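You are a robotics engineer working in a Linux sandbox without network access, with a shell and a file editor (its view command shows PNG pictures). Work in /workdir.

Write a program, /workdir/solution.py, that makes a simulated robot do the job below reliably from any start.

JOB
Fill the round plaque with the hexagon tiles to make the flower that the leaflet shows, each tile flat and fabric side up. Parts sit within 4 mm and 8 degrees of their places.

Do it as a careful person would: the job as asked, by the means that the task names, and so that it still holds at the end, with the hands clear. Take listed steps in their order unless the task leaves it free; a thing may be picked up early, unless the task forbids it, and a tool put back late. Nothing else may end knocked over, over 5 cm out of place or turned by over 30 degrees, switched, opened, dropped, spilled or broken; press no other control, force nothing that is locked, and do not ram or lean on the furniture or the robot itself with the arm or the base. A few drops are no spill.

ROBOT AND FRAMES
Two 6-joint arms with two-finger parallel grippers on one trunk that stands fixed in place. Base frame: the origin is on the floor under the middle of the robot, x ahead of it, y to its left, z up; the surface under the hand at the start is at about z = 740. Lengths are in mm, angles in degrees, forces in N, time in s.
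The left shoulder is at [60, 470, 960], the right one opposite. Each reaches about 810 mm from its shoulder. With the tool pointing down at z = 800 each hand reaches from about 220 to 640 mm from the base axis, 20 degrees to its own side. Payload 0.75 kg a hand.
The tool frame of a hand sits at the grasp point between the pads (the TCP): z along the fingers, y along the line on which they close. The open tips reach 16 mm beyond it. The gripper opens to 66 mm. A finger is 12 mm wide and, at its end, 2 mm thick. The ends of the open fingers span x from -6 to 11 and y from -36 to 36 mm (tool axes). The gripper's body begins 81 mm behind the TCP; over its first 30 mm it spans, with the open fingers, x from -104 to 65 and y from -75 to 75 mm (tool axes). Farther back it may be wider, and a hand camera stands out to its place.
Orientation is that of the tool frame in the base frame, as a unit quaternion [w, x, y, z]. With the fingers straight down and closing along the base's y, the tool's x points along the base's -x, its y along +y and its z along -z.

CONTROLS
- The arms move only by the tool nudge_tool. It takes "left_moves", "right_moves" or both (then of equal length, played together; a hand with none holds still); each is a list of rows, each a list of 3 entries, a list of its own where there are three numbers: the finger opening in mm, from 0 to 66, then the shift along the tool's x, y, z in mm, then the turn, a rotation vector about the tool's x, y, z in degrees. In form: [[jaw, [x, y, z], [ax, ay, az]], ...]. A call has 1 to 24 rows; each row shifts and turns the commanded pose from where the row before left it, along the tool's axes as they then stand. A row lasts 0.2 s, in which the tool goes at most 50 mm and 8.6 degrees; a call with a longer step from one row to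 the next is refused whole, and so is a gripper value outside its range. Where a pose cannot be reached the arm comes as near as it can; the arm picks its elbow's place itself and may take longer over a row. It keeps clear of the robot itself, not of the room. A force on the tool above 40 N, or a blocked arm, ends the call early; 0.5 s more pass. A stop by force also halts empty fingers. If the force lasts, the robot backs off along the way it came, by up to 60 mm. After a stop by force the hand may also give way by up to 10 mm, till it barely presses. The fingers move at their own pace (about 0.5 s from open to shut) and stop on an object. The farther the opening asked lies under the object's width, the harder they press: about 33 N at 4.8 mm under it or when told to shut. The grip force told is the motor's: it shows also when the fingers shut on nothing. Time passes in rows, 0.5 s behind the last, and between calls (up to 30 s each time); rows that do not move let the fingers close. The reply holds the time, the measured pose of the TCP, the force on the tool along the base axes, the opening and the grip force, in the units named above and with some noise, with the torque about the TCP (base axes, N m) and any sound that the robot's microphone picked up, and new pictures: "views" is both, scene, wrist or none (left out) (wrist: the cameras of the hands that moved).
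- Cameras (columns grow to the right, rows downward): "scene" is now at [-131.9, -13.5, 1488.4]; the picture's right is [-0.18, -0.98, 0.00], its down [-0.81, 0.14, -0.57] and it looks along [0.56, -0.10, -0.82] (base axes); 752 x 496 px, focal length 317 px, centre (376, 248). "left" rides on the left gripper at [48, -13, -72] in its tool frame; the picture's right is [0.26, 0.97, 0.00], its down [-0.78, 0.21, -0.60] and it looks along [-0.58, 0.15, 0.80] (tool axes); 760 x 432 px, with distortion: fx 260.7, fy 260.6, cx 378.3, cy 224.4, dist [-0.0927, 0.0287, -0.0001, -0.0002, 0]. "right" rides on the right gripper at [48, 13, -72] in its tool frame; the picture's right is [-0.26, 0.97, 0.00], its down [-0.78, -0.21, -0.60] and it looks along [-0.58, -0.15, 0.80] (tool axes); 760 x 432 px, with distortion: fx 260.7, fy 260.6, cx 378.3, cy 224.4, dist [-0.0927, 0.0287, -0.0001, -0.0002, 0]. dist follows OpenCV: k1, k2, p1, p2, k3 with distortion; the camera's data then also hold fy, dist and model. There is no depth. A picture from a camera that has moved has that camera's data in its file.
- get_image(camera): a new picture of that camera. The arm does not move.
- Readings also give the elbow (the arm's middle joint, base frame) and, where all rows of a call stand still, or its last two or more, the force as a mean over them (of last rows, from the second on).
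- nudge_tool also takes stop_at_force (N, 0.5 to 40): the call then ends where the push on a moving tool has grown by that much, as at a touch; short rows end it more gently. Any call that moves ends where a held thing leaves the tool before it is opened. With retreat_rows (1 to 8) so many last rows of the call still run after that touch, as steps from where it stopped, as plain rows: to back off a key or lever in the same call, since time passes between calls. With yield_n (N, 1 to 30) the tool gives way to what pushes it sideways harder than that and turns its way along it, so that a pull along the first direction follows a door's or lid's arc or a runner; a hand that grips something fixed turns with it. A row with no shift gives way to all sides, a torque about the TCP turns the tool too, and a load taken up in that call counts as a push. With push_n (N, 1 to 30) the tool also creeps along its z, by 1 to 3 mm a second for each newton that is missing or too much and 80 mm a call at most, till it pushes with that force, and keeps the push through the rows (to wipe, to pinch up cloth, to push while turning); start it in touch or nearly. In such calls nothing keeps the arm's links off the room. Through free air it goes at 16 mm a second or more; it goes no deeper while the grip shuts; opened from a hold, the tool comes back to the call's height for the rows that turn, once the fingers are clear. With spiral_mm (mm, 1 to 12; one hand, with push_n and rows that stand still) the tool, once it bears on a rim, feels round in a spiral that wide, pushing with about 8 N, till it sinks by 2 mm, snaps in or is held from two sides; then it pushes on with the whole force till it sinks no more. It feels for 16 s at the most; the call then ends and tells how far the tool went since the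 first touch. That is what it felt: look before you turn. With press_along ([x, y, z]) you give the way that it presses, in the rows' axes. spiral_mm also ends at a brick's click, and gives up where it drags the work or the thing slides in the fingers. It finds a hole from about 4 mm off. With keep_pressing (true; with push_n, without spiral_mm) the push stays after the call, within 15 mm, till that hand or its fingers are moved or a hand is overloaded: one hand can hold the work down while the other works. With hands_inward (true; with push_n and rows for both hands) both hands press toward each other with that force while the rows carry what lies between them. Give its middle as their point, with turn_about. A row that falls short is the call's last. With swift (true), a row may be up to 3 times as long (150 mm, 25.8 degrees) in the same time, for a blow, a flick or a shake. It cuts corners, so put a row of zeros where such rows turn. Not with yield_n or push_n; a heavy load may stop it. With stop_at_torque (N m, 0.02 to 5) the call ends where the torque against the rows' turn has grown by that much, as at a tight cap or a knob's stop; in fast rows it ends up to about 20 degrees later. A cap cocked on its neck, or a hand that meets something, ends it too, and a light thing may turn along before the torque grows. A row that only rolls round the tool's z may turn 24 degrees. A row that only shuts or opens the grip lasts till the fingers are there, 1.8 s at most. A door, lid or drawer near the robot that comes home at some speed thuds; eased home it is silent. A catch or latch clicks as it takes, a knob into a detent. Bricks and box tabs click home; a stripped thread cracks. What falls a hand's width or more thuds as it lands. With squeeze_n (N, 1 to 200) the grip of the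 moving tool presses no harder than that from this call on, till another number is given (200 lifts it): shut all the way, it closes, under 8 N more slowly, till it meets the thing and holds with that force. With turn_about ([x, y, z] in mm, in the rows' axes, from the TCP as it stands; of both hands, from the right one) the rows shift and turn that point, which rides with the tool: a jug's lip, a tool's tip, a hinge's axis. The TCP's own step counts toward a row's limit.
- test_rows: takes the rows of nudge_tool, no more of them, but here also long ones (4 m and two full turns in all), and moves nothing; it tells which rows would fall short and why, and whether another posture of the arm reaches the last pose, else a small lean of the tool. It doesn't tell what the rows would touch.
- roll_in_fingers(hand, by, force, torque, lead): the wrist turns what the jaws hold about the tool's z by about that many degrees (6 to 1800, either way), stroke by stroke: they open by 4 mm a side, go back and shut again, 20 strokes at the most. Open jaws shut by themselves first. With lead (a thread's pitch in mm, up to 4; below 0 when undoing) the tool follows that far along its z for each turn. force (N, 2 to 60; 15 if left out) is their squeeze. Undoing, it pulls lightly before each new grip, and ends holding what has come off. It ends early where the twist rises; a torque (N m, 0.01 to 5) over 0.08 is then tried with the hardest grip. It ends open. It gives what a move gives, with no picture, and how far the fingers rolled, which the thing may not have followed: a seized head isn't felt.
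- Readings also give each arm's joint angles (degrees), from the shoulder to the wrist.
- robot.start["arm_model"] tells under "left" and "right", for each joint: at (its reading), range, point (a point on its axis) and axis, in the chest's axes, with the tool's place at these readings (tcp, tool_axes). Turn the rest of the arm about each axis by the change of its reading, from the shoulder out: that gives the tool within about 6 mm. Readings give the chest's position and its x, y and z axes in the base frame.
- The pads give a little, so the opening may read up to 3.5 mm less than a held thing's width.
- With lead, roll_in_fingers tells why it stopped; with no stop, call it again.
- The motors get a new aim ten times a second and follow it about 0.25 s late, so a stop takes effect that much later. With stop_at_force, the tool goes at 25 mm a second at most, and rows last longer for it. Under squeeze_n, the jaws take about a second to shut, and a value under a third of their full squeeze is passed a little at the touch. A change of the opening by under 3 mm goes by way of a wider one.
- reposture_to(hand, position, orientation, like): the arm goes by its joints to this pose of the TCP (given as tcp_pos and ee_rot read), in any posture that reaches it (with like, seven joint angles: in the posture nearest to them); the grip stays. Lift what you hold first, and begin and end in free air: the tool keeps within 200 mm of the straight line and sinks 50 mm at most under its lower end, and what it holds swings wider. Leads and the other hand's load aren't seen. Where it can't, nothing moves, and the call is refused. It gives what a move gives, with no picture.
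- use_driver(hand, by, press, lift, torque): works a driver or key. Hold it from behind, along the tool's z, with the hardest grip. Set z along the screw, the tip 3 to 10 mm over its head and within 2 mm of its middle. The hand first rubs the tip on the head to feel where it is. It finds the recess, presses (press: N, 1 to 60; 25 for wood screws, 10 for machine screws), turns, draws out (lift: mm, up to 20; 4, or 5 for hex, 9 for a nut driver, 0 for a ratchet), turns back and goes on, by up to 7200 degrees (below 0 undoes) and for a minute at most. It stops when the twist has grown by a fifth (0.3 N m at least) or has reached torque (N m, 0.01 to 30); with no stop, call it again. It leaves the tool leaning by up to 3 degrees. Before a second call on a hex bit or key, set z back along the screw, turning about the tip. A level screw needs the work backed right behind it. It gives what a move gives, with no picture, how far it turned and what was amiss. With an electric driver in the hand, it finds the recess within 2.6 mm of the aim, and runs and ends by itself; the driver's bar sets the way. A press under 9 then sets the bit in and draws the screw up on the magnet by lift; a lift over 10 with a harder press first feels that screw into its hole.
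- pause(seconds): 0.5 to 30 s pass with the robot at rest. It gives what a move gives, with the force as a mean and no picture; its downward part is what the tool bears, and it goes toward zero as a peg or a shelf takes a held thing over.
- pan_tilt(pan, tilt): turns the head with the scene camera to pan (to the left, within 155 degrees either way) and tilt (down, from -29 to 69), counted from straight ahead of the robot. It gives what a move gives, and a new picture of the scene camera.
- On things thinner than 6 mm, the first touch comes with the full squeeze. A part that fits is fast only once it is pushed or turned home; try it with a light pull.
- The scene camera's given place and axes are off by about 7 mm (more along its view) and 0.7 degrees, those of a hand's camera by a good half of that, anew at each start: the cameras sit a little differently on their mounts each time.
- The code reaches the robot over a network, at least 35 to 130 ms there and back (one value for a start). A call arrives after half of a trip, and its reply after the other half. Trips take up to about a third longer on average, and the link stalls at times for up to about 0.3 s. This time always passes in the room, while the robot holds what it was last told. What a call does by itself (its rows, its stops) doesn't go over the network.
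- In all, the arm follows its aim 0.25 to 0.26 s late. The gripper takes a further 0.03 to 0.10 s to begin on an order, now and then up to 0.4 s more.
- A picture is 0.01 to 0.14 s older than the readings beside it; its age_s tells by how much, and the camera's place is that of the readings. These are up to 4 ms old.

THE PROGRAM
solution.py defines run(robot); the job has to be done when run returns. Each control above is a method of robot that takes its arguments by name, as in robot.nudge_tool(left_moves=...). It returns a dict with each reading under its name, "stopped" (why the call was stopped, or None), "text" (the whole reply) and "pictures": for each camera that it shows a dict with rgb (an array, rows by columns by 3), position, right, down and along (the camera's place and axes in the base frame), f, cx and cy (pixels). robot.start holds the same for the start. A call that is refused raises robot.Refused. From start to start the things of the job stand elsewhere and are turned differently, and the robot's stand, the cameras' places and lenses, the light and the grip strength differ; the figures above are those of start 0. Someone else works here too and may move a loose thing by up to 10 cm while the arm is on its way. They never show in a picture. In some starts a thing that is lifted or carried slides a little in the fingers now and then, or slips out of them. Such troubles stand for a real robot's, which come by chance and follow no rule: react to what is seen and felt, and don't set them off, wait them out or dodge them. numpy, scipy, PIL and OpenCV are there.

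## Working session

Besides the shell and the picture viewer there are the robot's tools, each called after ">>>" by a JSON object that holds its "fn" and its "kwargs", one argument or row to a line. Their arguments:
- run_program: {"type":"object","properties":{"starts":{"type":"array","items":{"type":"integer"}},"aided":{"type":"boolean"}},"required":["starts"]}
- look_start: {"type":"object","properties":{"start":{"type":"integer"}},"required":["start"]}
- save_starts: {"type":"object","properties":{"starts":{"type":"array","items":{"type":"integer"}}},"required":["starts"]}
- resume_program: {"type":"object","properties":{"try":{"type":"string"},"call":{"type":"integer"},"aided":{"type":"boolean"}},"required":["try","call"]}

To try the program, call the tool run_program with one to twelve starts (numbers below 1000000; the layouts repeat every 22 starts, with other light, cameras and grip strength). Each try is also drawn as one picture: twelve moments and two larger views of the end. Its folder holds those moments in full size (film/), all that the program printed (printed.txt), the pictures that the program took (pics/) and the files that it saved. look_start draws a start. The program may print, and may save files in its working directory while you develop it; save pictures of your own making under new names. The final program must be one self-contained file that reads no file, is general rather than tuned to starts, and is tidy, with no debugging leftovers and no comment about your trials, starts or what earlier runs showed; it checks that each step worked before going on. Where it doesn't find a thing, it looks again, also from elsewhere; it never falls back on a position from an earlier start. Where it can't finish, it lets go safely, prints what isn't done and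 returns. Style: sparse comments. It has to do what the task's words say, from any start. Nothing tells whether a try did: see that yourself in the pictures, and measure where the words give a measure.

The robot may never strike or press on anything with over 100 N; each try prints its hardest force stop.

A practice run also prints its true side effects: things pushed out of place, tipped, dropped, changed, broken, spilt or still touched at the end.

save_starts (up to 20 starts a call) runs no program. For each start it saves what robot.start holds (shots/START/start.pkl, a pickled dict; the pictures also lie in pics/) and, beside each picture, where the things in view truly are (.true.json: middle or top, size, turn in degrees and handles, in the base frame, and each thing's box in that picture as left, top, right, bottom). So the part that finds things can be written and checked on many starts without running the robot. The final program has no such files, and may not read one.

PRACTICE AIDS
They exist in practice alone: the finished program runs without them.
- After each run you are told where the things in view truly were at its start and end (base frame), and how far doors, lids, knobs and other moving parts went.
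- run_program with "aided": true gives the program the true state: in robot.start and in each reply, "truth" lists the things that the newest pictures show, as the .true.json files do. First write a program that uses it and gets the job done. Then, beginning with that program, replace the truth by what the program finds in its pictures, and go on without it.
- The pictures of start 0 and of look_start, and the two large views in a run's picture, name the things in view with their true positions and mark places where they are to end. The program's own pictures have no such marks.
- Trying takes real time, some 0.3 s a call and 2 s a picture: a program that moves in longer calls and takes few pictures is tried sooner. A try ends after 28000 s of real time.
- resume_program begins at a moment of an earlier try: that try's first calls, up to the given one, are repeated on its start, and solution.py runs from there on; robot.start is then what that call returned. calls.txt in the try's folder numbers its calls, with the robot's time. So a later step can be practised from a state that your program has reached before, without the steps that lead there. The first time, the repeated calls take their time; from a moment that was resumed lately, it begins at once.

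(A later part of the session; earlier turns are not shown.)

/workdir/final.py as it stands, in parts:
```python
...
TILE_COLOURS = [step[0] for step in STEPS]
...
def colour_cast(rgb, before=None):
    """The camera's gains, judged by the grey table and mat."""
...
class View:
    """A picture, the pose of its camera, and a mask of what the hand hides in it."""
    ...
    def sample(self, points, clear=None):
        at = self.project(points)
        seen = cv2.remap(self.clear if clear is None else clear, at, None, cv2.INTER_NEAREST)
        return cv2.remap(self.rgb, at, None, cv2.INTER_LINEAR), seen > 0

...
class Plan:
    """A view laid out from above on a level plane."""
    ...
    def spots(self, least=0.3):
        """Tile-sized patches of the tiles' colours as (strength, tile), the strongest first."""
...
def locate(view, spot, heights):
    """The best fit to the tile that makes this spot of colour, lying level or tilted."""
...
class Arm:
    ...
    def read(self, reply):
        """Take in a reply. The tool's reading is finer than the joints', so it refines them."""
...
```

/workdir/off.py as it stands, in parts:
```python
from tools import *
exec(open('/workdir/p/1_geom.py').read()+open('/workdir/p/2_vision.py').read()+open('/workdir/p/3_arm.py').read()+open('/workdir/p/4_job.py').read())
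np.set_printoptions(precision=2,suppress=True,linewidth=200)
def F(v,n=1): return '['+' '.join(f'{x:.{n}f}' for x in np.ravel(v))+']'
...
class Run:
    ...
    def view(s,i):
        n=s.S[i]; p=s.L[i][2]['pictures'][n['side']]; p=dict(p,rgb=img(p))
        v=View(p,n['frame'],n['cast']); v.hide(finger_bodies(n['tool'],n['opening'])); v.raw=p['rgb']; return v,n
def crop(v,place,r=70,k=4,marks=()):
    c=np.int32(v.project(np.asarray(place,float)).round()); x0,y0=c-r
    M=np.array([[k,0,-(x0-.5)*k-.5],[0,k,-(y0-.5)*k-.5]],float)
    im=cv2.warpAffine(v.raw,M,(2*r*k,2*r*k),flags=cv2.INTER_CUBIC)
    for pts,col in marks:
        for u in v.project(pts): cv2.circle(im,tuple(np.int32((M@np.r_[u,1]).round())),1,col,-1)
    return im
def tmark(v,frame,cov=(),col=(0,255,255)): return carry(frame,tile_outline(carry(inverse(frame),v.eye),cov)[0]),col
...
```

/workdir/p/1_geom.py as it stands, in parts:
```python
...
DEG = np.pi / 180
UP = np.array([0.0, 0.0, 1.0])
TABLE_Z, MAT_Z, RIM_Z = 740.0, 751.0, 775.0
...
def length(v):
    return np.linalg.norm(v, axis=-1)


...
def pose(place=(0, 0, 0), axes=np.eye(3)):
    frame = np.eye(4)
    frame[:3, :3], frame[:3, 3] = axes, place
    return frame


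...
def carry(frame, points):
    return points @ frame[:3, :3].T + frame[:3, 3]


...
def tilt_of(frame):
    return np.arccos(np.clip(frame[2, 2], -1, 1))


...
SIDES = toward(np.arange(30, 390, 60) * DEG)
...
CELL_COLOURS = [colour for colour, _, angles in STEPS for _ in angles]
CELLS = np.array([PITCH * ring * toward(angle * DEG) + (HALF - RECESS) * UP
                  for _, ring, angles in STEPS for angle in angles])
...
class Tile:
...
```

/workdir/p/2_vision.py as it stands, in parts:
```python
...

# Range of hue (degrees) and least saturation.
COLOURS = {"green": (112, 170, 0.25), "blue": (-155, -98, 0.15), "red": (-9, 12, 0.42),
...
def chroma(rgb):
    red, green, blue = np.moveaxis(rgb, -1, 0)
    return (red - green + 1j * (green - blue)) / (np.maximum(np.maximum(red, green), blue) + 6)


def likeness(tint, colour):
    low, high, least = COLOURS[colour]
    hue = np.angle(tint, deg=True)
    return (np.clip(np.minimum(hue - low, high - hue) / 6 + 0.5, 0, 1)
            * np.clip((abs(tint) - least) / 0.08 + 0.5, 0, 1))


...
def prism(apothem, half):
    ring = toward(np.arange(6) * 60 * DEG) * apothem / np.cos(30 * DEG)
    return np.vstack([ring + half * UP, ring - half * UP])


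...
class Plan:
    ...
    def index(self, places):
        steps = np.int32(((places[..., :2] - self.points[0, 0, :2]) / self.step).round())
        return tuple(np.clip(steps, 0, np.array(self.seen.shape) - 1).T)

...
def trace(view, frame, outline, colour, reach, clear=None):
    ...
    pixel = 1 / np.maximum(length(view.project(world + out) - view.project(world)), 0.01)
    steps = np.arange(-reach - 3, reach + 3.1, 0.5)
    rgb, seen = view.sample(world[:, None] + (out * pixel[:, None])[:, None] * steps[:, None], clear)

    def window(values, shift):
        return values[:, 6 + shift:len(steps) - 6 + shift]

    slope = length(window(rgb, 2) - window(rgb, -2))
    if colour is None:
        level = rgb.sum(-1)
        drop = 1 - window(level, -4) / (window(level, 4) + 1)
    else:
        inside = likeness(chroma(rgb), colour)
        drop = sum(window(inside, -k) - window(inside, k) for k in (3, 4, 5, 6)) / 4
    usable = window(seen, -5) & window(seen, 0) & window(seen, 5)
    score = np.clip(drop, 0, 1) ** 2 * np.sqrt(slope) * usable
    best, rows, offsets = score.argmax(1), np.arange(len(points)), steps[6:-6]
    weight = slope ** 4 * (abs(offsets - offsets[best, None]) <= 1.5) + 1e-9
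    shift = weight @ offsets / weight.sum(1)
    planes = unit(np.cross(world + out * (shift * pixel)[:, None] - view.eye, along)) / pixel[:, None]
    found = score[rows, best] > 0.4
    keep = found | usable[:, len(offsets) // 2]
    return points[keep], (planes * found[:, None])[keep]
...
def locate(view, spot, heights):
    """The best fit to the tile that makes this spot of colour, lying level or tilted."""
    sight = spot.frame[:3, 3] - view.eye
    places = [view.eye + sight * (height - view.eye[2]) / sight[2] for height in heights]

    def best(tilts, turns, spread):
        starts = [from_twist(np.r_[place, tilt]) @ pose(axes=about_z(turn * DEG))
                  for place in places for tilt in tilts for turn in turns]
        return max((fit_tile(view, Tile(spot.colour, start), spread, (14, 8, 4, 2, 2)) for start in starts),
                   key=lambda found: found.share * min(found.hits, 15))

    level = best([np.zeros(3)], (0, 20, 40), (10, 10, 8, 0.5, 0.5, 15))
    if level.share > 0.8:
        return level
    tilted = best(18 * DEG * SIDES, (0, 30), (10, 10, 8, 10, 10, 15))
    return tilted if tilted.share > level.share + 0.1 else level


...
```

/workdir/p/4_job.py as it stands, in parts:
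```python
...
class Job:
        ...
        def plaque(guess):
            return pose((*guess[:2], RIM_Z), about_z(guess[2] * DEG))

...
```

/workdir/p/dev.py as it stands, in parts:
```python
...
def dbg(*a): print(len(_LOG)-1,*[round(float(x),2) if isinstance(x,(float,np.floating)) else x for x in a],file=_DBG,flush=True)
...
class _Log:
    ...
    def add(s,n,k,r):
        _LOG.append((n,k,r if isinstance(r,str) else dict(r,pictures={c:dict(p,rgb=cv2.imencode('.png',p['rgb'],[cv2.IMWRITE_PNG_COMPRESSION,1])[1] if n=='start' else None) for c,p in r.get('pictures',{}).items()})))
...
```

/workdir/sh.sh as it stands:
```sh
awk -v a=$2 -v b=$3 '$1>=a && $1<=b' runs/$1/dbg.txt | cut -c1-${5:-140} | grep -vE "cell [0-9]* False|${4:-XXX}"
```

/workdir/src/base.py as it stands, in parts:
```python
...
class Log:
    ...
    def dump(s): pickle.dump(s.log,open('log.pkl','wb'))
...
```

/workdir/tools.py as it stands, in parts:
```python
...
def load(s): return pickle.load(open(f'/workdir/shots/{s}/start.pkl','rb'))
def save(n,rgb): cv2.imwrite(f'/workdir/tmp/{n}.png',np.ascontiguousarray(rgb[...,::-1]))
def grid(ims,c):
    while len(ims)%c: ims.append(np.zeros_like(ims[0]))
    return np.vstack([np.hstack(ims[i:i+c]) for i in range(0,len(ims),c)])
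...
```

View /workdir/tmp/a.png

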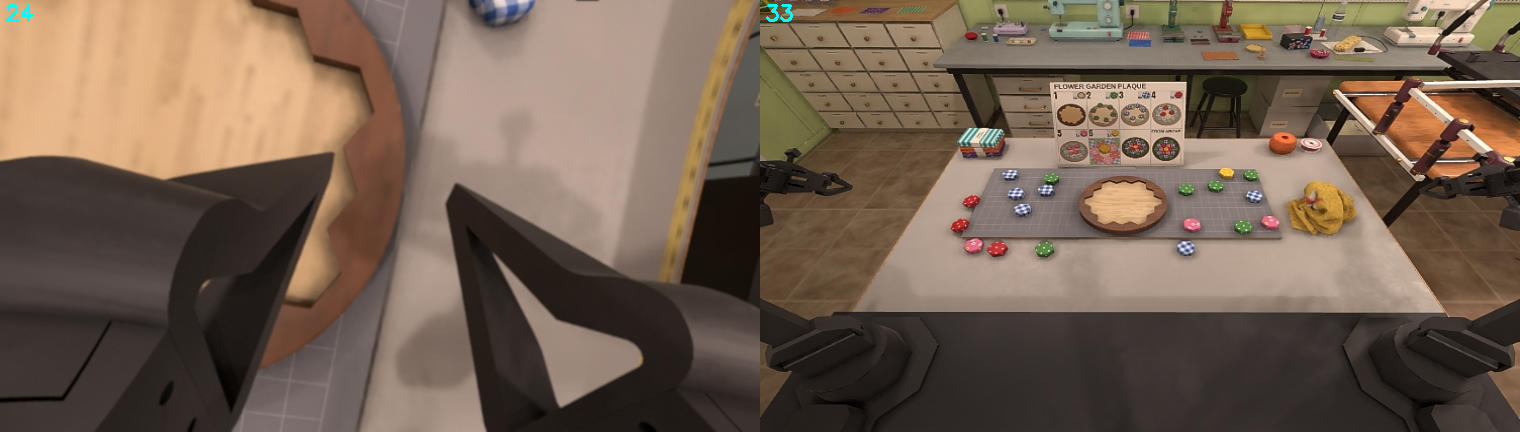

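>>> {"fn": "save_starts", "kwargs": {
  "starts": [23,45,67,22,44,24,25,29,30,31,32,33,34,35,36,37,38,39,40,41]
}}

```text
shots/23: start.pkl, pics/000_scene.true.json, pics/000_right.true.json, pics/000_left.true.json
shots/45: start.pkl, pics/000_scene.true.json, pics/000_right.true.json, pics/000_left.true.json
shots/67: start.pkl, pics/000_scene.true.json, pics/000_right.true.json, pics/000_left.true.json
shots/22: start.pkl, pics/000_scene.true.json, pics/000_right.true.json, pics/000_left.true.json
shots/44: start.pkl, pics/000_scene.true.json, pics/000_right.true.json, pics/000_left.true.json
shots/24: start.pkl, pics/000_scene.true.json, pics/000_right.true.json, pics/000_left.true.json
shots/25: start.pkl, pics/000_scene.true.json, pics/000_right.true.json, pics/000_left.true.json
shots/29: start.pkl, pics/000_scene.true.json, pics/000_right.true.json, pics/000_left.true.json
shots/30: start.pkl, pics/000_scene.true.json, pics/000_right.true.json, pics/000_left.true.json
shots/31: start.pkl, pics/000_scene.true.json, pics/000_right.true.json, pics/000_left.true.json
shots/32: start.pkl, pics/000_scene.true.json, pics/000_right.true.json, pics/000_left.true.json
shots/33: start.pkl, pics/000_scene.true.json, pics/000_right.true.json, pics/000_left.true.json
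shots/34: start.pkl, pics/000_scene.true.json, pics/000_right.true.json, pics/000_left.true.json
shots/35: start.pkl, pics/000_scene.true.json, pics/000_right.true.json, pics/000_left.true.json
shots/36: start.pkl, pics/000_scene.true.json, pics/000_right.true.json, pics/000_left.true.json
shots/37: start.pkl, pics/000_scene.true.json, pics/000_right.true.json, pics/000_left.true.json
shots/38: start.pkl, pics/000_scene.true.json, pics/000_right.true.json, pics/000_left.true.json
shots/39: start.pkl, pics/000_scene.true.json, pics/000_right.true.json, pics/000_left.true.json
shots/40: start.pkl, pics/000_scene.true.json, pics/000_right.true.json, pics/000_left.true.json
shots/41: start.pkl, pics/000_scene.true.json, pics/000_right.true.json, pics/000_left.true.json
```

```bash
cd /workdir && cat > t10.py <<'E'
from off import *
import glob,os
for s in sorted(map(int,os.listdir('shots')),key=lambda s:(s%22,s)):
    st=load(s); p=st['pictures']['scene']
    v=View(p,pose(p['position'],np.c_[p['right'],p['down'],p['along']]),colour_cast(p['rgb']))
    t=json.load(open(glob.glob(f'shots/{s}/pics/*scene*.true.json')[0]))
    t=t if isinstance(t,list) else t['things']
    m=np.array([x['middle'] for x in t if 'middle' in x]); c=Plan(v,RIM_Z-4).plaque()
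    print(s,None if c is None else F(c[:2],0),F(m[0,:2],0),int(m[:,0].min()),int(m[:,0].max()),end=' | ')
E
python t10.py
```

```text
Traceback (most recent call last):
  File "/workdir/t10.py", line 9, in <module>
    print(s,None if c is None else F(c[:2],0),F(m[0,:2],0),int(m[:,0].min()),int(m[:,0].max()),end=' | ')
                                                ~^^^^^^
IndexError: too many indices for array: array is 1-dimensional, but 2 were indexed
```

```bash
cd /workdir && head -c 300 shots/23/pics/000_scene.true.json | tr -d '\n '; sed -i "s/m=np.array(.*; c=/m=np.array([[v for v in x.values() if isinstance(v,list) and len(v)==3][0] for x in t]); c=/" t10.py; echo; python t10.py
```

```text
{"time_s":0.0,"things":[{"name":"hexagontile","centre":[715.0,278.0,760.0],"size":[44.0,51.0,18.0],"yaw":172.0,"tilt":0,"foot_top_z":[751.0,769.0],"box":[326,145,340,157]},{"name":"hexagontile","centre":[660.0,-139.0,760.0],"size":[44.0,51.0,18.0],"yaw":-41.0,"
0 [540 -60] [531 323] 351 762 | 22 [537 -39] [531 323] 351 762 | 44 [549 -51] [531 323] 351 762 | 1 [597 48] [715 278] 411 737 | 23 [588 54] [715 278] 411 737 | 45 [585 48] [715 278] 411 737 | 67 [597 45] [715 278] 411 737 | 2 [555 51] [574 294] 360 745 | 24 [540 33] [574 294] 360 745 | 3 [537 -42] [453 215] 367 758 | 25 [540 -57] [453 215] 367 758 | 4 [534 -45] [685 275] 368 685 | 5 [528 -57] [356 206] 355 746 | 6 [534 3] [472 453] 349 733 | 7 [531 -3] [595 446] 362 705 | 29 [546 3] [595 446] 362 705 | 8 [540 -51] [525 392] 364 711 | 30 [531 -33] [525 392] 364 711 | 9 [546 -105] [706 192] 359 752 | 31 [546 -96] [706 192] 359 752 | 10 [516 15] [722 270] 351 722 | 32 [537 18] [722 270] 351 722 | 11 [546 -48] [592 405] 352 726 | 33 [561 -39] [592 405] 352 726 | 12 [507 -51] [717 306] 349 770 | 34 [534 -45] [717 306]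 349 770 | 13 [552 -42] [742 286] 359 742 | 35 [522 -42] [742 285] 359 742 | 14 [540 -51] [629 217] 362 757 | 36 [558 -45] [629 217] 362 757 | 15 [540 6] [657 223] 350 727 | 37 [540 0] [657 223] 350 727 | 16 [534 -102] [583 250] 356 768 | 38 [558 -105] [583 250] 356 768 | 17 [540 -18] [439 455] 352 758 | 39 [552 9] [439 455] 352 758 | 18 [531 66] [705 230] 362 724 | 40 [534 36] [705 230] 362 724 | 19 [555 -60] [695 317] 356 751 | 41 [549 -51] [695 317] 356 751 | 
```

```bash
cd /workdir && sh sh.sh 012_start3 286 312 "SURVEY|cell|move|plaque" 110; cat > t11.py <<'E'
import sys
from off import *
ims=[]
for a in sys.argv[1:]:
    name,i=a.split(':'); r=Run(name); i=int(i)
    while i not in r.S: i-=1
    v,n=r.view(i); j=min(k for k in r.S if k>i); m=r.S[j]
    marks=[tmark(v,f) for c,f in n['loose']]+[tmark(v,n['plaque']@s,col=(255,255,0)) for s in n['laid'].values()]
    if n['held']: marks.append(tmark(v,n['tool']@n['held'][1],col=(255,0,255)))
    im=crop(v,carry(n['tool'],np.array([0,0,16.]))-(0 if n['held'] else 10)*UP,105,2,marks); cv2.putText(im,f'{name[4:]}:{i}',(5,20),0,.6,(0,0,0),2); ims.append(im)
save('a',grid(ims,min(3,len(ims))))
E
python t11.py 012_start3:292 012_start3:310 012_start4:252 012_start5:470 012_start5:270 012_start2:298
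```

```text
288 LAID 7 [-0.3 0.6 -0.0] y-0.2 t0.0 h27 s0.68
288 PICK left blue [681.0 369.0 762.0] y0.0 t0.0 9
290    locate red [556.1 385.6 755.5] y6.7 t20.1 h42 s0.81
290    locate blue [767.4 288.4 747.4] y16.5 t9.3 h27 s0.52
290    locate blue [682.7 376.2 761.8] y20.6 t0.0 h35 s0.67
292 SETBACK follow the blue tile is not where it was 20 0.42
292 RECOVER
296 INSPECT
302 PICK left blue [681.0 369.0 762.0] y0.0 t0.0 9
305    locate red [556.0 385.7 755.2] y6.3 t19.7 h41 s0.79
305    locate blue [768.9 288.2 746.9] y-3.3 t0.1 h24 s0.46
305    locate blue [682.8 376.2 762.6] y15.8 t0.1 h35 s0.67
307   follow [683.1 376.8 762.0] y15.1 t0.1 h29 s0.60
309   follow [683.5 376.7 760.8] y14.5 t0.1 h26 s0.55
310      l step 466.2 [683.5 376.7 762.3] err [0.8 -0.4 1.0] F [1.5, -0.1, 1.9] 65.4
311      l step 467.0 [683.5 376.7 762.3] err [-0.3 0.2 -0.2] F [-2.7, 0.6, 1.8] 65.4
312 SETBACK pick the fingers hold no tile 26 0.55
312 RECOVER
```

View /workdir/tmp/a.png

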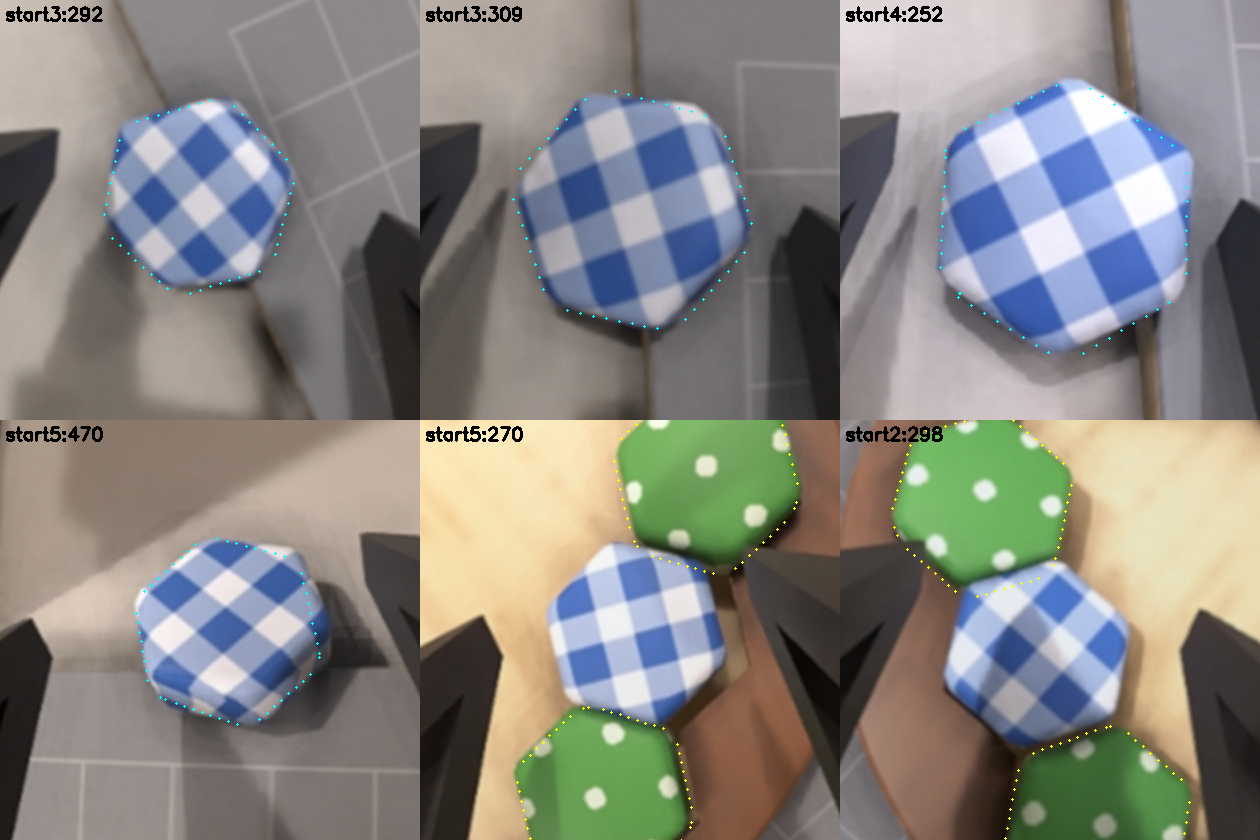

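```bash
cd /workdir && cat > ds.py <<'E'
from off import *
import glob,os,sys
def truth(s):
    out={}
    for d in os.listdir('shots'):
        if int(d)%22==s%22:
            for f in glob.glob(f'shots/{d}/pics/*.true.json'):
                for t in json.load(open(f))['things']:
                    if 'hexagon' in t['name']: out[tuple(np.round(np.array(t['centre'][:2])/5))]=t
    L=[]
    for t in out.values():
        if all(length(np.array(t['centre'])-u['centre'])>10 for u in L): L.append(t)
    return L
if __name__=='__main__':
  cases=[]
  for d in sorted(sum([glob.glob(f'runs/{a}_*') for a in sys.argv[1:]],[])):
    name=d[5:]; r=Run(name); T=truth(int(name.split('start')[1])); touched=set()
    for i in sorted(r.S):
        n=r.S[i]
        if n['plaque'] is None: continue
        for k,t in enumerate(T):
            c=np.array(t['centre']); dist=length(c[:2]-n['frame'][:2,3])
            if k in touched or dist>135 or n['held']: continue
            if dist<20 and n['tool'][2,3]<785: touched.add(k)
            if t['tilt']<3 and (i+k)%4: continue
            v,_=r.view(i)
            if v.sample(c+30*SIDES[None])[1].mean()<(1 if dist>30 else .5): continue
            sp=[s for _,s in Plan(v,MAT_Z+13,2.,c[:2],(80,80)).spots(.25) if length(s.frame[:2,3]-c[:2])<28]
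            if sp: cases.append((name,i,k,t,sp[0].colour,sp[0].frame,dist))
  pickle.dump(cases,open('tmp/cases.pkl','wb')); print(len(cases),sum(c[3]['tilt']>3 for c in cases),sorted({(c[0][9:],c[4][0],c[3]['tilt']) for c in cases if c[3]['tilt']>0}))
E
python ds.py 011 012; nproc
cat > ev.py <<'E'
import off,sys
from off import *
from multiprocessing import Pool
import time
cases=pickle.load(open('tmp/cases.pkl','rb')); R={}
cv2.setNumThreads(1)
def one(c):
    name,i,k,t,col,fr,dist=c
    if name not in R: R[name]=Run(name)
    v,n=R[name].view(i); t0=time.time(); f=locate(v,Tile(col,fr),(MAT_Z+6,))
    cen=np.array(t['centre']); d=cen-n['plaque'][:3,3]-[45,0,0]
    way=np.array([0,np.sign(d[1]),0]) if abs(d[1])-435>abs(d[0])-170 else np.array([np.sign(d[0]),0,0])
    nrm=np.cos(t['tilt']*DEG)*UP+np.sin(t['tilt']*DEG)*way
    return np.arccos(min(1,f.frame[:3,2]@nrm))/DEG,f.frame[2,3]-cen[2],f.share,f.hits,time.time()-t0
if __name__=='__main__':
    o=np.array(Pool().map(one,cases,8))
    for col in TILE_COLOURS:
        for tl in (0,1):
            for far in (0,1):
                m=np.array([c[4]==col and (c[3]['tilt']>3)==tl and (c[6]>50)==far for c in cases])
                if m.any(): print(col,'tilt' if tl else 'flat','far ' if far else 'near',m.sum(),'bad',(o[m,0]>9).sum(),'z %.1f±%.1f'%(o[m,1].mean(),o[m,1].std()),'share',F(np.percentile(o[m,2],[0,10,50]),2))
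    print('time',o[:,4].mean()); pickle.dump(o,open('tmp/o.pkl','wb'))
E
OMP_NUM_THREADS=1 python ev.py
```

```text
138 63 [('0', 'p', 17), ('2', 'g', 25), ('3', 'b', 15), ('3', 'b', 30), ('3', 'g', 28), ('3', 'r', 20), ('4', 'b', 17), ('4', 'g', 17), ('4', 'r', 17), ('5', 'b', 23), ('6', 'g', 15), ('6', 'g', 18)]
2
green flat near 23 bad 0 z 0.6±1.6 share [0.77 0.79 0.83]
green flat far  1 bad 0 z 0.9±0.0 share [0.78 0.78 0.78]
green tilt near 12 bad 1 z 1.5±1.2 share [0.69 0.75 0.81]
green tilt far  2 bad 0 z 2.2±0.2 share [0.76 0.76 0.77]
blue flat near 24 bad 0 z -0.3±1.3 share [0.61 0.67 0.70]
blue flat far  10 bad 1 z -0.3±0.8 share [0.55 0.59 0.61]
blue tilt near 17 bad 8 z 1.3±1.2 share [0.58 0.60 0.68]
blue tilt far  13 bad 8 z -5.1±3.7 share [0.43 0.44 0.52]
red flat near 7 bad 0 z 0.4±0.4 share [0.77 0.78 0.86]
red flat far  5 bad 0 z 0.0±0.4 share [0.63 0.66 0.74]
red tilt near 3 bad 1 z -0.5±0.1 share [0.71 0.72 0.75]
red tilt far  12 bad 0 z -0.7±0.9 share [0.76 0.76 0.79]
pink flat near 4 bad 0 z 1.9±0.5 share [0.70 0.73 0.81]
pink flat far  1 bad 0 z 1.0±0.0 share [0.65 0.65 0.65]
pink tilt near 2 bad 0 z -2.5±0.6 share [0.81 0.81 0.82]
pink tilt far  2 bad 0 z -3.2±1.0 share [0.74 0.75 0.78]
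time 0.05913668093474015
```

```bash
cd /workdir && cp p/2_vision.py tmp/v0.py && python - <<'E'
s=open('p/2_vision.py').read()
old=s[s.index("    if colour is None:\n        level"):s.index("    usable = window(seen, -5)")]
new='''    level = rgb.min(-1)
    if colour is None:
        drop = 1 - window(level, -4) / (window(level, 4) + 1)
    else:
        inside = likeness(chroma(rgb), colour)
        if colour == "blue" and (inside > 0.9).any() and OPT[1]:
            white = np.percentile(rgb[inside > 0.9, 2], 85)
            inside = np.maximum(inside, OPT[1] * np.clip((level / white - OPT[2]) / 0.08, 0, 1))
        drop = sum(window(inside, -k) - window(inside, k) for k in (3, 4, 5, 6)) / 4
        if colour != "rim":
            paler = np.clip((window(level, -4) / (window(level, 4) + 1) - 1) / 0.3, 0, 1)
            drop = np.maximum(drop, OPT[0] * paler * (1 - window(inside, 5)))
'''
s=s.replace(old,new).replace("# Range of hue","import os; OPT=eval(os.environ.get('OPT','(0.5,0.7,0.85)'))\n# Range of hue")
open('p/2_vision.py','w').write(s)
E
for o in "(0.5,0,0)" "(0.5,0.7,0.85)" "(0.7,1,0.85)" "(0.7,0.6,0.9)"; do echo $o; OPT=$o OMP_NUM_THREADS=1 python ev.py | grep -E "blue|pink|green.*near"; done
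```

```text
(0.5,0,0)
green flat near 23 bad 0 z 0.5±1.6 share [0.82 0.83 0.87]
green tilt near 12 bad 1 z 1.5±1.1 share [0.74 0.79 0.84]
blue flat near 24 bad 0 z -0.2±1.3 share [0.78 0.81 0.89]
blue flat far  10 bad 0 z -0.6±1.1 share [0.64 0.66 0.73]
blue tilt near 17 bad 4 z 0.8±1.2 share [0.72 0.75 0.85]
blue tilt far  13 bad 9 z -5.2±4.7 share [0.49 0.50 0.56]
pink flat near 4 bad 0 z 1.8±0.4 share [0.78 0.83 0.93]
pink flat far  1 bad 0 z 0.8±0.0 share [0.75 0.75 0.75]
pink tilt near 2 bad 0 z -2.7±0.7 share [0.93 0.93 0.94]
pink tilt far  2 bad 0 z -3.5±1.3 share [0.80 0.82 0.88]
(0.5,0.7,0.85)
green flat near 23 bad 0 z 0.5±1.6 share [0.82 0.83 0.87]
green tilt near 12 bad 1 z 1.5±1.1 share [0.74 0.79 0.84]
blue flat near 24 bad 0 z -0.3±1.2 share [0.78 0.80 0.88]
blue flat far  10 bad 0 z -0.6±1.1 share [0.65 0.68 0.73]
blue tilt near 17 bad 4 z 1.0±1.0 share [0.70 0.74 0.85]
blue tilt far  13 bad 6 z -1.9±4.0 share [0.45 0.48 0.57]
pink flat near 4 bad 0 z 1.8±0.4 share [0.78 0.83 0.93]
pink flat far  1 bad 0 z 0.8±0.0 share [0.75 0.75 0.75]
pink tilt near 2 bad 0 z -2.7±0.7 share [0.93 0.93 0.94]
pink tilt far  2 bad 0 z -3.5±1.3 share [0.80 0.82 0.88]
(0.7,1,0.85)
green flat near 23 bad 0 z 0.5±1.5 share [0.80 0.81 0.84]
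green tilt near 12 bad 1 z 1.4±1.2 share [0.75 0.78 0.83]
blue flat near 24 bad 0 z -0.3±1.2 share [0.77 0.80 0.88]
blue flat far  10 bad 1 z -0.4±1.2 share [0.65 0.70 0.76]
blue tilt near 17 bad 6 z 1.1±0.9 share [0.66 0.70 0.80]
blue tilt far  13 bad 4 z -0.2±4.0 share [0.48 0.48 0.59]
pink flat near 4 bad 0 z 1.8±0.4 share [0.78 0.83 0.93]
pink flat far  1 bad 0 z 0.8±0.0 share [0.74 0.74 0.74]
pink tilt near 2 bad 0 z -2.7±0.7 share [0.94 0.94 0.94]
pink tilt far  2 bad 0 z -3.2±1.0 share [0.80 0.82 0.88]
(0.7,0.6,0.9)
green flat near 23 bad 0 z 0.5±1.5 share [0.80 0.81 0.84]
green tilt near 12 bad 1 z 1.4±1.2 share [0.75 0.78 0.83]
blue flat near 24 bad 0 z -0.3±1.2 share [0.77 0.81 0.88]
blue flat far  10 bad 0 z -0.7±0.9 share [0.64 0.65 0.72]
blue tilt near 17 bad 5 z 0.9±1.2 share [0.67 0.71 0.85]
blue tilt far  13 bad 7 z -3.3±5.1 share [0.49 0.50 0.58]
pink flat near 4 bad 0 z 1.8±0.4 share [0.78 0.83 0.93]
pink flat far  1 bad 0 z 0.8±0.0 share [0.74 0.74 0.74]
pink tilt near 2 bad 0 z -2.7±0.7 share [0.94 0.94 0.94]
pink tilt far  2 bad 0 z -3.2±1.0 share [0.80 0.82 0.88]
```

```bash
cd /workdir && python - <<'E'
s=open('p/2_vision.py').read()
a=s.index('        if colour == "blue" and'); b=s.index("        drop = sum(window")
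s=s[:a]+s[b:]
s=s.replace("OPT[0] * paler","0.5 * paler").replace("import os; OPT=eval(os.environ.get('OPT','(0.5,0.7,0.85)'))\n","")
s=s.replace("    if level.share > 0.8:\n        return level\n","").replace("tilted.share > level.share + 0.1","tilted.share > level.share + 0.05")
open('p/2_vision.py','w').write(s)
E
OMP_NUM_THREADS=1 python ev.py | grep -v "bad 0"; cat > ev2.py <<'E'
from off import *
cases=pickle.load(open('tmp/cases.pkl','rb')); o=pickle.load(open('tmp/o.pkl','rb')); ims=[]; seen={}
for c,x in zip(cases,o):
    key=(c[0],c[2],c[6]>50)
    if x[0]>9 and seen.get(key,0)<2 and len(ims)<8:
        seen[key]=seen.get(key,0)+1
        v,n=Run(c[0]).view(c[1]); f=locate(v,Tile(c[4],c[5]),(MAT_Z+6,)); k=2 if length(v.eye-f.frame[:3,3])<120 else 4
        im=crop(v,f.frame[:3,3],160//k,k,[tmark(v,f.frame),(carry(f.frame,prism(21,9)[:6]),(255,0,0))]); cv2.putText(im,f"{c[0][9:]}:{c[1]} t{c[3]['tilt']} f{tilt_of(f.frame)/DEG:.0f} e{x[0]:.0f} s{f.share:.2f}",(5,20),0,.6,(0,0,0),2); ims.append(im)
save('a',grid(ims,4))
E
python ev2.py
```

```text
blue tilt near 17 bad 2 z 0.8±1.2 share [0.74 0.76 0.85]
blue tilt far  13 bad 8 z -1.8±4.2 share [0.55 0.56 0.60]
red tilt near 3 bad 1 z -0.8±0.3 share [0.79 0.79 0.80]
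time 0.0732154155123061
```

View /workdir/tmp/a.png

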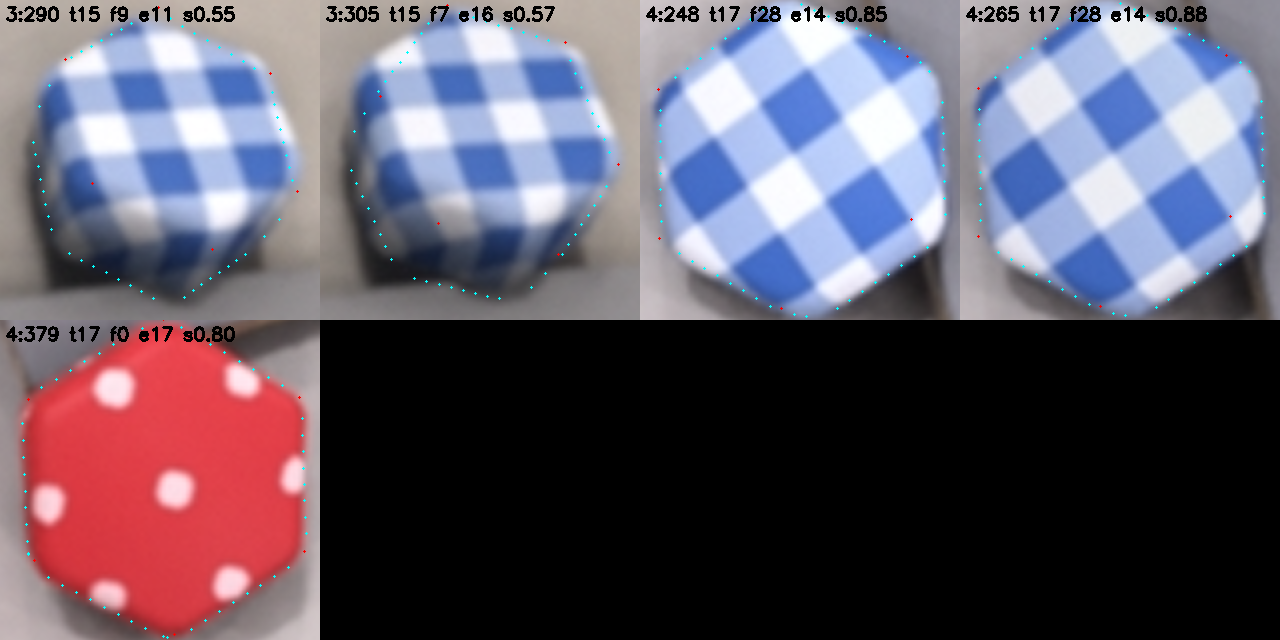

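```bash
cd /workdir && sh sh.sh 012_start2 287 298 "SURVEY|cell|held" 125;  sh sh.sh 012_start2 329 339 "SURVEY|cell|held|step" 125; sh sh.sh 012_start2 376 384 "SURVEY|cell" 125; echo; sh sh.sh 012_start5 262 270 "SURVEY|cell" 125; echo; sh sh.sh 012_start4 420 428 "SURVEY|cell" 125; sh sh.sh 012_start4 572 577 "SURVEY|cell" 125
```

```text
287      l step 425.5 [560.6 125.3 796.6] err [0.5 -0.8 1.0] F [-0.5, -0.7, -2.9] 42.6
288      l step 426.3 [560.6 125.3 796.6] err [0.1 -1.0 0.2] F [7.2, -3.2, -3.8] 42.6
289      l step 427.1 [560.6 125.3 796.6] err [-0.2 -0.8 0.4] F [0.3, -0.4, -2.9] 42.6
290      l step 427.9 [560.6 125.3 796.6] err [1.2 -0.2 0.9] F [-0.1, 0.6, -0.9] 42.6
291      l step 428.7 [560.6 125.3 796.6] err [-0.4 -0.5 -0.5] F [-2.6, 1.2, 1.6] 42.6
292      l step 429.6 [560.6 125.3 796.6] err [-0.8 -0.2 -0.9] F [5.2, -2.9, -5.1] 42.6
293      l move 431.6 [560.6 125.4 778.6] err [0.3 0.2 1.3] F [-6.6, 3.4, 4.1] 42.6
294   plaque [521.1 61.5 775.6] y-0.7 t0.3 h91 s0.55 off [-0.1 -2.5 3.2] y0.3 t1.9
295      l move 433.8 [561.6 128.8 778.9] err [0.1 -0.6 1.4] F [5.3, -2.8, -4.3] 42.6
297      l move 436.4 [561.9 128.4 815.8] err [-0.7 -0.5 -0.1] F [-0.3, 0.0, -2.8] 51.7
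298   plaque [520.9 61.6 775.1] y-0.7 t0.5 h166 s0.69
298 SETBACK lay a blue tile does not sit flat 22 0.55
298 RECOVER
330      l move 492.8 [485.2 127.6 786.8] err [1.6 -0.9 0.4] F [-3.5, 1.9, 2.5] 42.6
331   plaque [522.5 61.3 775.7] y-0.7 t0.3 h92 s0.72 off [2.1 -1.8 10.8] y0.8 t0.2
338      l move 500.3 [487.2 126.8 822.5] err [1.3 -0.3 1.0] F [0.3, -1.0, -3.3] 51.8
339   plaque [521.7 61.7 775.2] y-0.6 t0.3 h156 s0.79
339 SETBACK lay a blue tile does not sit flat 28 0.70
339 RECOVER
376   follow [688.5 -359.6 763.4] y9.1 t0.1 h34 s0.71
377      r move 573.1 [688.5 -359.6 766.9] err [-0.3 0.8 -0.6] F [-9.8, 0.2, 1.4] 57.5
378   follow [688.6 -359.5 763.0] y9.1 t0.2 h31 s0.64
379      r step 574.8 [688.6 -359.5 764.5] err [0.3 -0.7 -0.4] F [14.4, 0.0, -4.0] 57.5
381      r move 577.5 [688.9 -361.3 811.6] err [-0.9 -0.6 -0.5] F [0.7, -0.6, -3.0] 42.7
382   held [1.3 0.0 -1.2 0.4 -0.2 0.7] h23 s0.63 42.7
382 LAY right 9 blue
383      r move 583.1 [442.2 60.8 816.7] err [-3.6 0.3 -0.8] F [-5.1, -6.4, 1.4] 42.7
384   held [1.3 0.2 -1.2 0.7 -0.6 0.2] h22 s0.66 42.7
384   plaque [522.2 60.0 774.4] y-1.5 t0.4 h93 s0.72 off [-5.0 -0.1 39.7] y0.7 t1.1
384 SETBACK lay the tile has slid in the fingers 14 0.83
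384 RECOVER

262      r step 386.4 [548.3 -134.2 797.5] err [-1.1 0.0 -0.7] F [-4.8, -1.8, 1.4] 43.1
263      r step 387.2 [548.3 -134.2 797.5] err [0.1 -0.7 -0.3] F [-5.5, -3.3, 1.8] 43.1
264      r step 388.0 [548.3 -134.2 797.5] err [0.4 -0.4 -0.1] F [3.7, 1.9, -3.5] 43.1
265      r move 390.2 [548.3 -134.2 778.5] err [0.2 -1.2 -1.6] F [-0.5, -1.6, 2.5] 43.1
266   held [0.4 -0.0 -1.5 -0.3 0.5 0.2] h23 s0.63 43.1
266   plaque [514.1 -67.2 775.8] y-2.6 t0.1 h90 s0.69 off [-1.4 1.3 -1.2] y0.3 t0.3
267      r move 392.5 [550.3 -137.6 779.7] err [-2.2 1.0 -2.5] F [1.3, 3.1, -4.1] 43.1
269      r move 395.1 [548.6 -136.6 812.4] err [-0.1 0.3 1.7] F [2.0, 1.4, -3.6] 52.0
270   plaque [514.5 -68.0 775.2] y-2.1 t0.1 h145 s0.72
270 SETBACK lay a blue tile does not sit flat 18 0.45
270 RECOVER

420   follow [368.9 174.1 749.4] y17.9 t0.1 h41 s0.79
421      l move 631.0 [369.7 178.0 752.9] err [1.6 -0.7 0.7] F [-3.1, 1.0, 2.6] 58.0
422   follow [369.0 174.2 749.5] y18.2 t0.2 h42 s0.80
423      l step 632.6 [369.8 178.1 751.0] err [1.0 0.2 -0.4] F [1.5, -0.3, 1.6] 58.0
425      l move 636.0 [371.3 178.3 812.4] err [1.0 -0.3 1.5] F [0.7, -0.1, -3.8] 42.6
426   held [4.2 -0.2 -0.8 0.4 4.8 0.3] h30 s0.80 42.6
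426 LAY left 12 red
427      l move 639.8 [557.5 -42.2 816.6] err [-0.7 1.0 0.1] F [-8.7, 7.3, 1.0] 42.6
428   held [4.1 -0.3 -1.0 0.4 4.0 0.4] h28 s0.74 42.6
428   plaque [520.3 -68.2 775.2] y-0.5 t0.2 h167 s0.73 off [-0.8 0.9 39.6] y0.0 t0.9
428 SETBACK lay the tile has slid in the fingers 18 0.68
428 RECOVER
572      r move 860.6 [479.9 -91.4 822.8] err [0.3 0.7 1.9] F [0.5, 0.2, -3.3] 51.7
573   plaque [520.6 -68.6 774.7] y-0.9 t0.3 h162 s0.69
573 LAID 16 [0.1 0.7 -0.0] y-0.0 t0.0 h34 s0.72
573 PICK right pink [750.0 -402.0 762.0] y0.0 t0.0 15
574      r move 865.2 [716.8 -405.3 830.0] err [-0.7 0.7 0.5] F [-8.9, 0.2, 1.7] 65.9
575    locate pink [752.4 -409.7 757.8] y22.5 t10.9 h33 s0.72
576      r move 867.6 [752.4 -409.7 791.3] err [-4.1 0.3 -6.0] F [-9.5, 0.1, 2.6] 65.9
577   follow [753.3 -411.0 757.2] y24.6 t15.3 h40 s0.78
577 SETBACK move the right arm cannot reach 40 0.78
577 RECOVER
```

```bash
cd /workdir && cat > st.py <<'E'
import sys,glob,re,numpy as np
from off import CELLS,CELL_COLOURS,F
rows={}
for d in sorted(sum([glob.glob(f'runs/{a}_*') for a in sys.argv[1:]],[])):
    offs=None
    for l in open(d+'/dbg.txt'):
        w=l.split()
        if w[1]=='LAY': offs=[]; c=int(w[3])
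        if w[1]=='plaque' and 'off' in w and offs is not None: offs.append(np.array(re.findall(r'off \[(.*?)\]',l)[0].split(),float))
        if w[1]=='LAID':
            o=np.array(re.findall(r'\[(.*?)\]',l)[0].split(),float); u=CELLS[c][:2]/(np.hypot(*CELLS[c][:2])+1e-9)+[c==18,0]
            rows.setdefault(CELL_COLOURS[c],[]).append((o[:2]@u,abs(o[0]*u[1]-o[1]*u[0]),abs(float(re.findall(r' y(\S+)',l)[0])),len(offs),offs[-1][2],float(w[-1][1:])))
for k,v in rows.items():
    v=np.array(v); print(k,len(v),*[n+F(np.percentile(v[:,i],[0,10,50,90,100]),2 if i==5 else 1) for i,n in enumerate(('out','side','yaw','looks','z','share'))])
E
python st.py 012; sh sh.sh 012_start2 299 312 "SURVEY|move|plaque|True" 125;  grep -E "^3(0[0-9]|4[0-9]) +cell [78] " runs/012_start2/dbg.txt; sh sh.sh 012_start2 332 338 "SURVEY|cell|held" 125
```

```text
green 35 out[-3.1 -1.4 0.1 0.3 0.8] side[0.0 0.1 0.4 0.9 1.3] yaw[0.0 0.1 0.2 0.5 0.7] looks[3.0 3.0 3.0 3.0 3.0] z[-0.3 0.1 1.0 2.8 3.8] share[0.71 0.75 0.81 0.85 0.88]
blue 28 out[-2.1 -1.4 -0.2 0.2 0.4] side[0.0 0.1 0.5 1.1 1.3] yaw[0.1 0.1 0.3 0.8 1.4] looks[3.0 3.0 3.0 3.0 5.0] z[-0.7 -0.3 1.3 8.7 12.8] share[0.58 0.63 0.69 0.73 0.76]
red 12 out[-0.7 -0.1 0.2 1.0 1.1] side[0.0 0.1 0.4 1.1 1.5] yaw[0.0 0.2 0.5 1.2 1.9] looks[3.0 3.0 3.0 3.0 3.0] z[4.4 5.2 7.3 9.8 11.1] share[0.61 0.61 0.66 0.74 0.81]
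pink 11 out[-1.1 -0.4 0.5 1.0 1.3] side[0.1 0.3 0.4 0.5 0.6] yaw[0.0 0.0 0.2 0.7 0.7] looks[3.0 3.0 3.0 3.0 3.0] z[6.2 8.1 8.6 11.6 12.4] share[0.58 0.59 0.68 0.73 0.74]
yellow 3 out[-1.3 -1.1 -0.1 0.2 0.3] side[0.3 0.4 0.7 2.1 2.5] yaw[0.3 0.3 0.3 0.9 1.1] looks[3.0 3.0 3.0 3.0 3.0] z[7.1 7.3 7.9 11.4 12.3] share[0.66 0.69 0.81 0.88 0.90]
302 INSPECT
304    locate blue [562.9 129.8 769.2] y-1.7 t0.0 h17 s0.68
308    locate blue [563.5 129.5 772.2] y-4.2 t0.1 h31 s0.59
308 PICK left blue [563.5 129.5 772.2] y-4.2 t0.1 8
311    locate blue [561.9 127.4 774.9] y-1.6 t0.1 h37 s0.70
304    cell 7 False [2.0 -0.3 -0.0] y-0.6 t0.0 h12 s0.53
304    cell 8 False [0.0 0.0 0.0] y0.0 t0.0 h0 s0.00
308    cell 7 False [0.8 -1.1 -0.0] y-1.6 t0.0 h24 s0.49
308    cell 8 False [-0.0 -0.0 0.0] y0.0 t0.0 h0 s0.00
345    cell 7 False [0.0 -0.0 0.0] y0.0 t0.0 h0 s0.00
345    cell 8 False [2.2 -2.5 -0.0] y0.1 t0.0 h27 s0.57
349    cell 7 False [0.0 0.0 0.0] y0.0 t0.0 h0 s0.00
349    cell 8 False [2.5 -2.5 -0.0] y-0.9 t0.0 h21 s0.52
332      l step 494.4 [485.8 127.5 786.9] err [1.2 -0.2 0.9] F [-0.2, 0.3, 0.5] 42.6
333      l step 495.2 [485.8 127.5 786.9] err [-1.1 0.4 -1.4] F [-0.5, -0.5, 2.1] 42.6
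334      l step 496.1 [485.8 127.5 786.9] err [-0.4 0.9 -1.2] F [1.5, -0.9, -3.9] 42.6
335      l step 496.9 [485.8 127.5 786.9] err [-1.2 0.3 -0.5] F [0.4, -1.8, -3.0] 42.6
336      l step 497.7 [485.8 127.5 786.9] err [0.2 -0.4 -0.1] F [-1.2, 0.7, 2.0] 42.6
338      l move 500.3 [487.2 126.8 822.5] err [1.3 -0.3 1.0] F [0.3, -1.0, -3.3] 51.8
```

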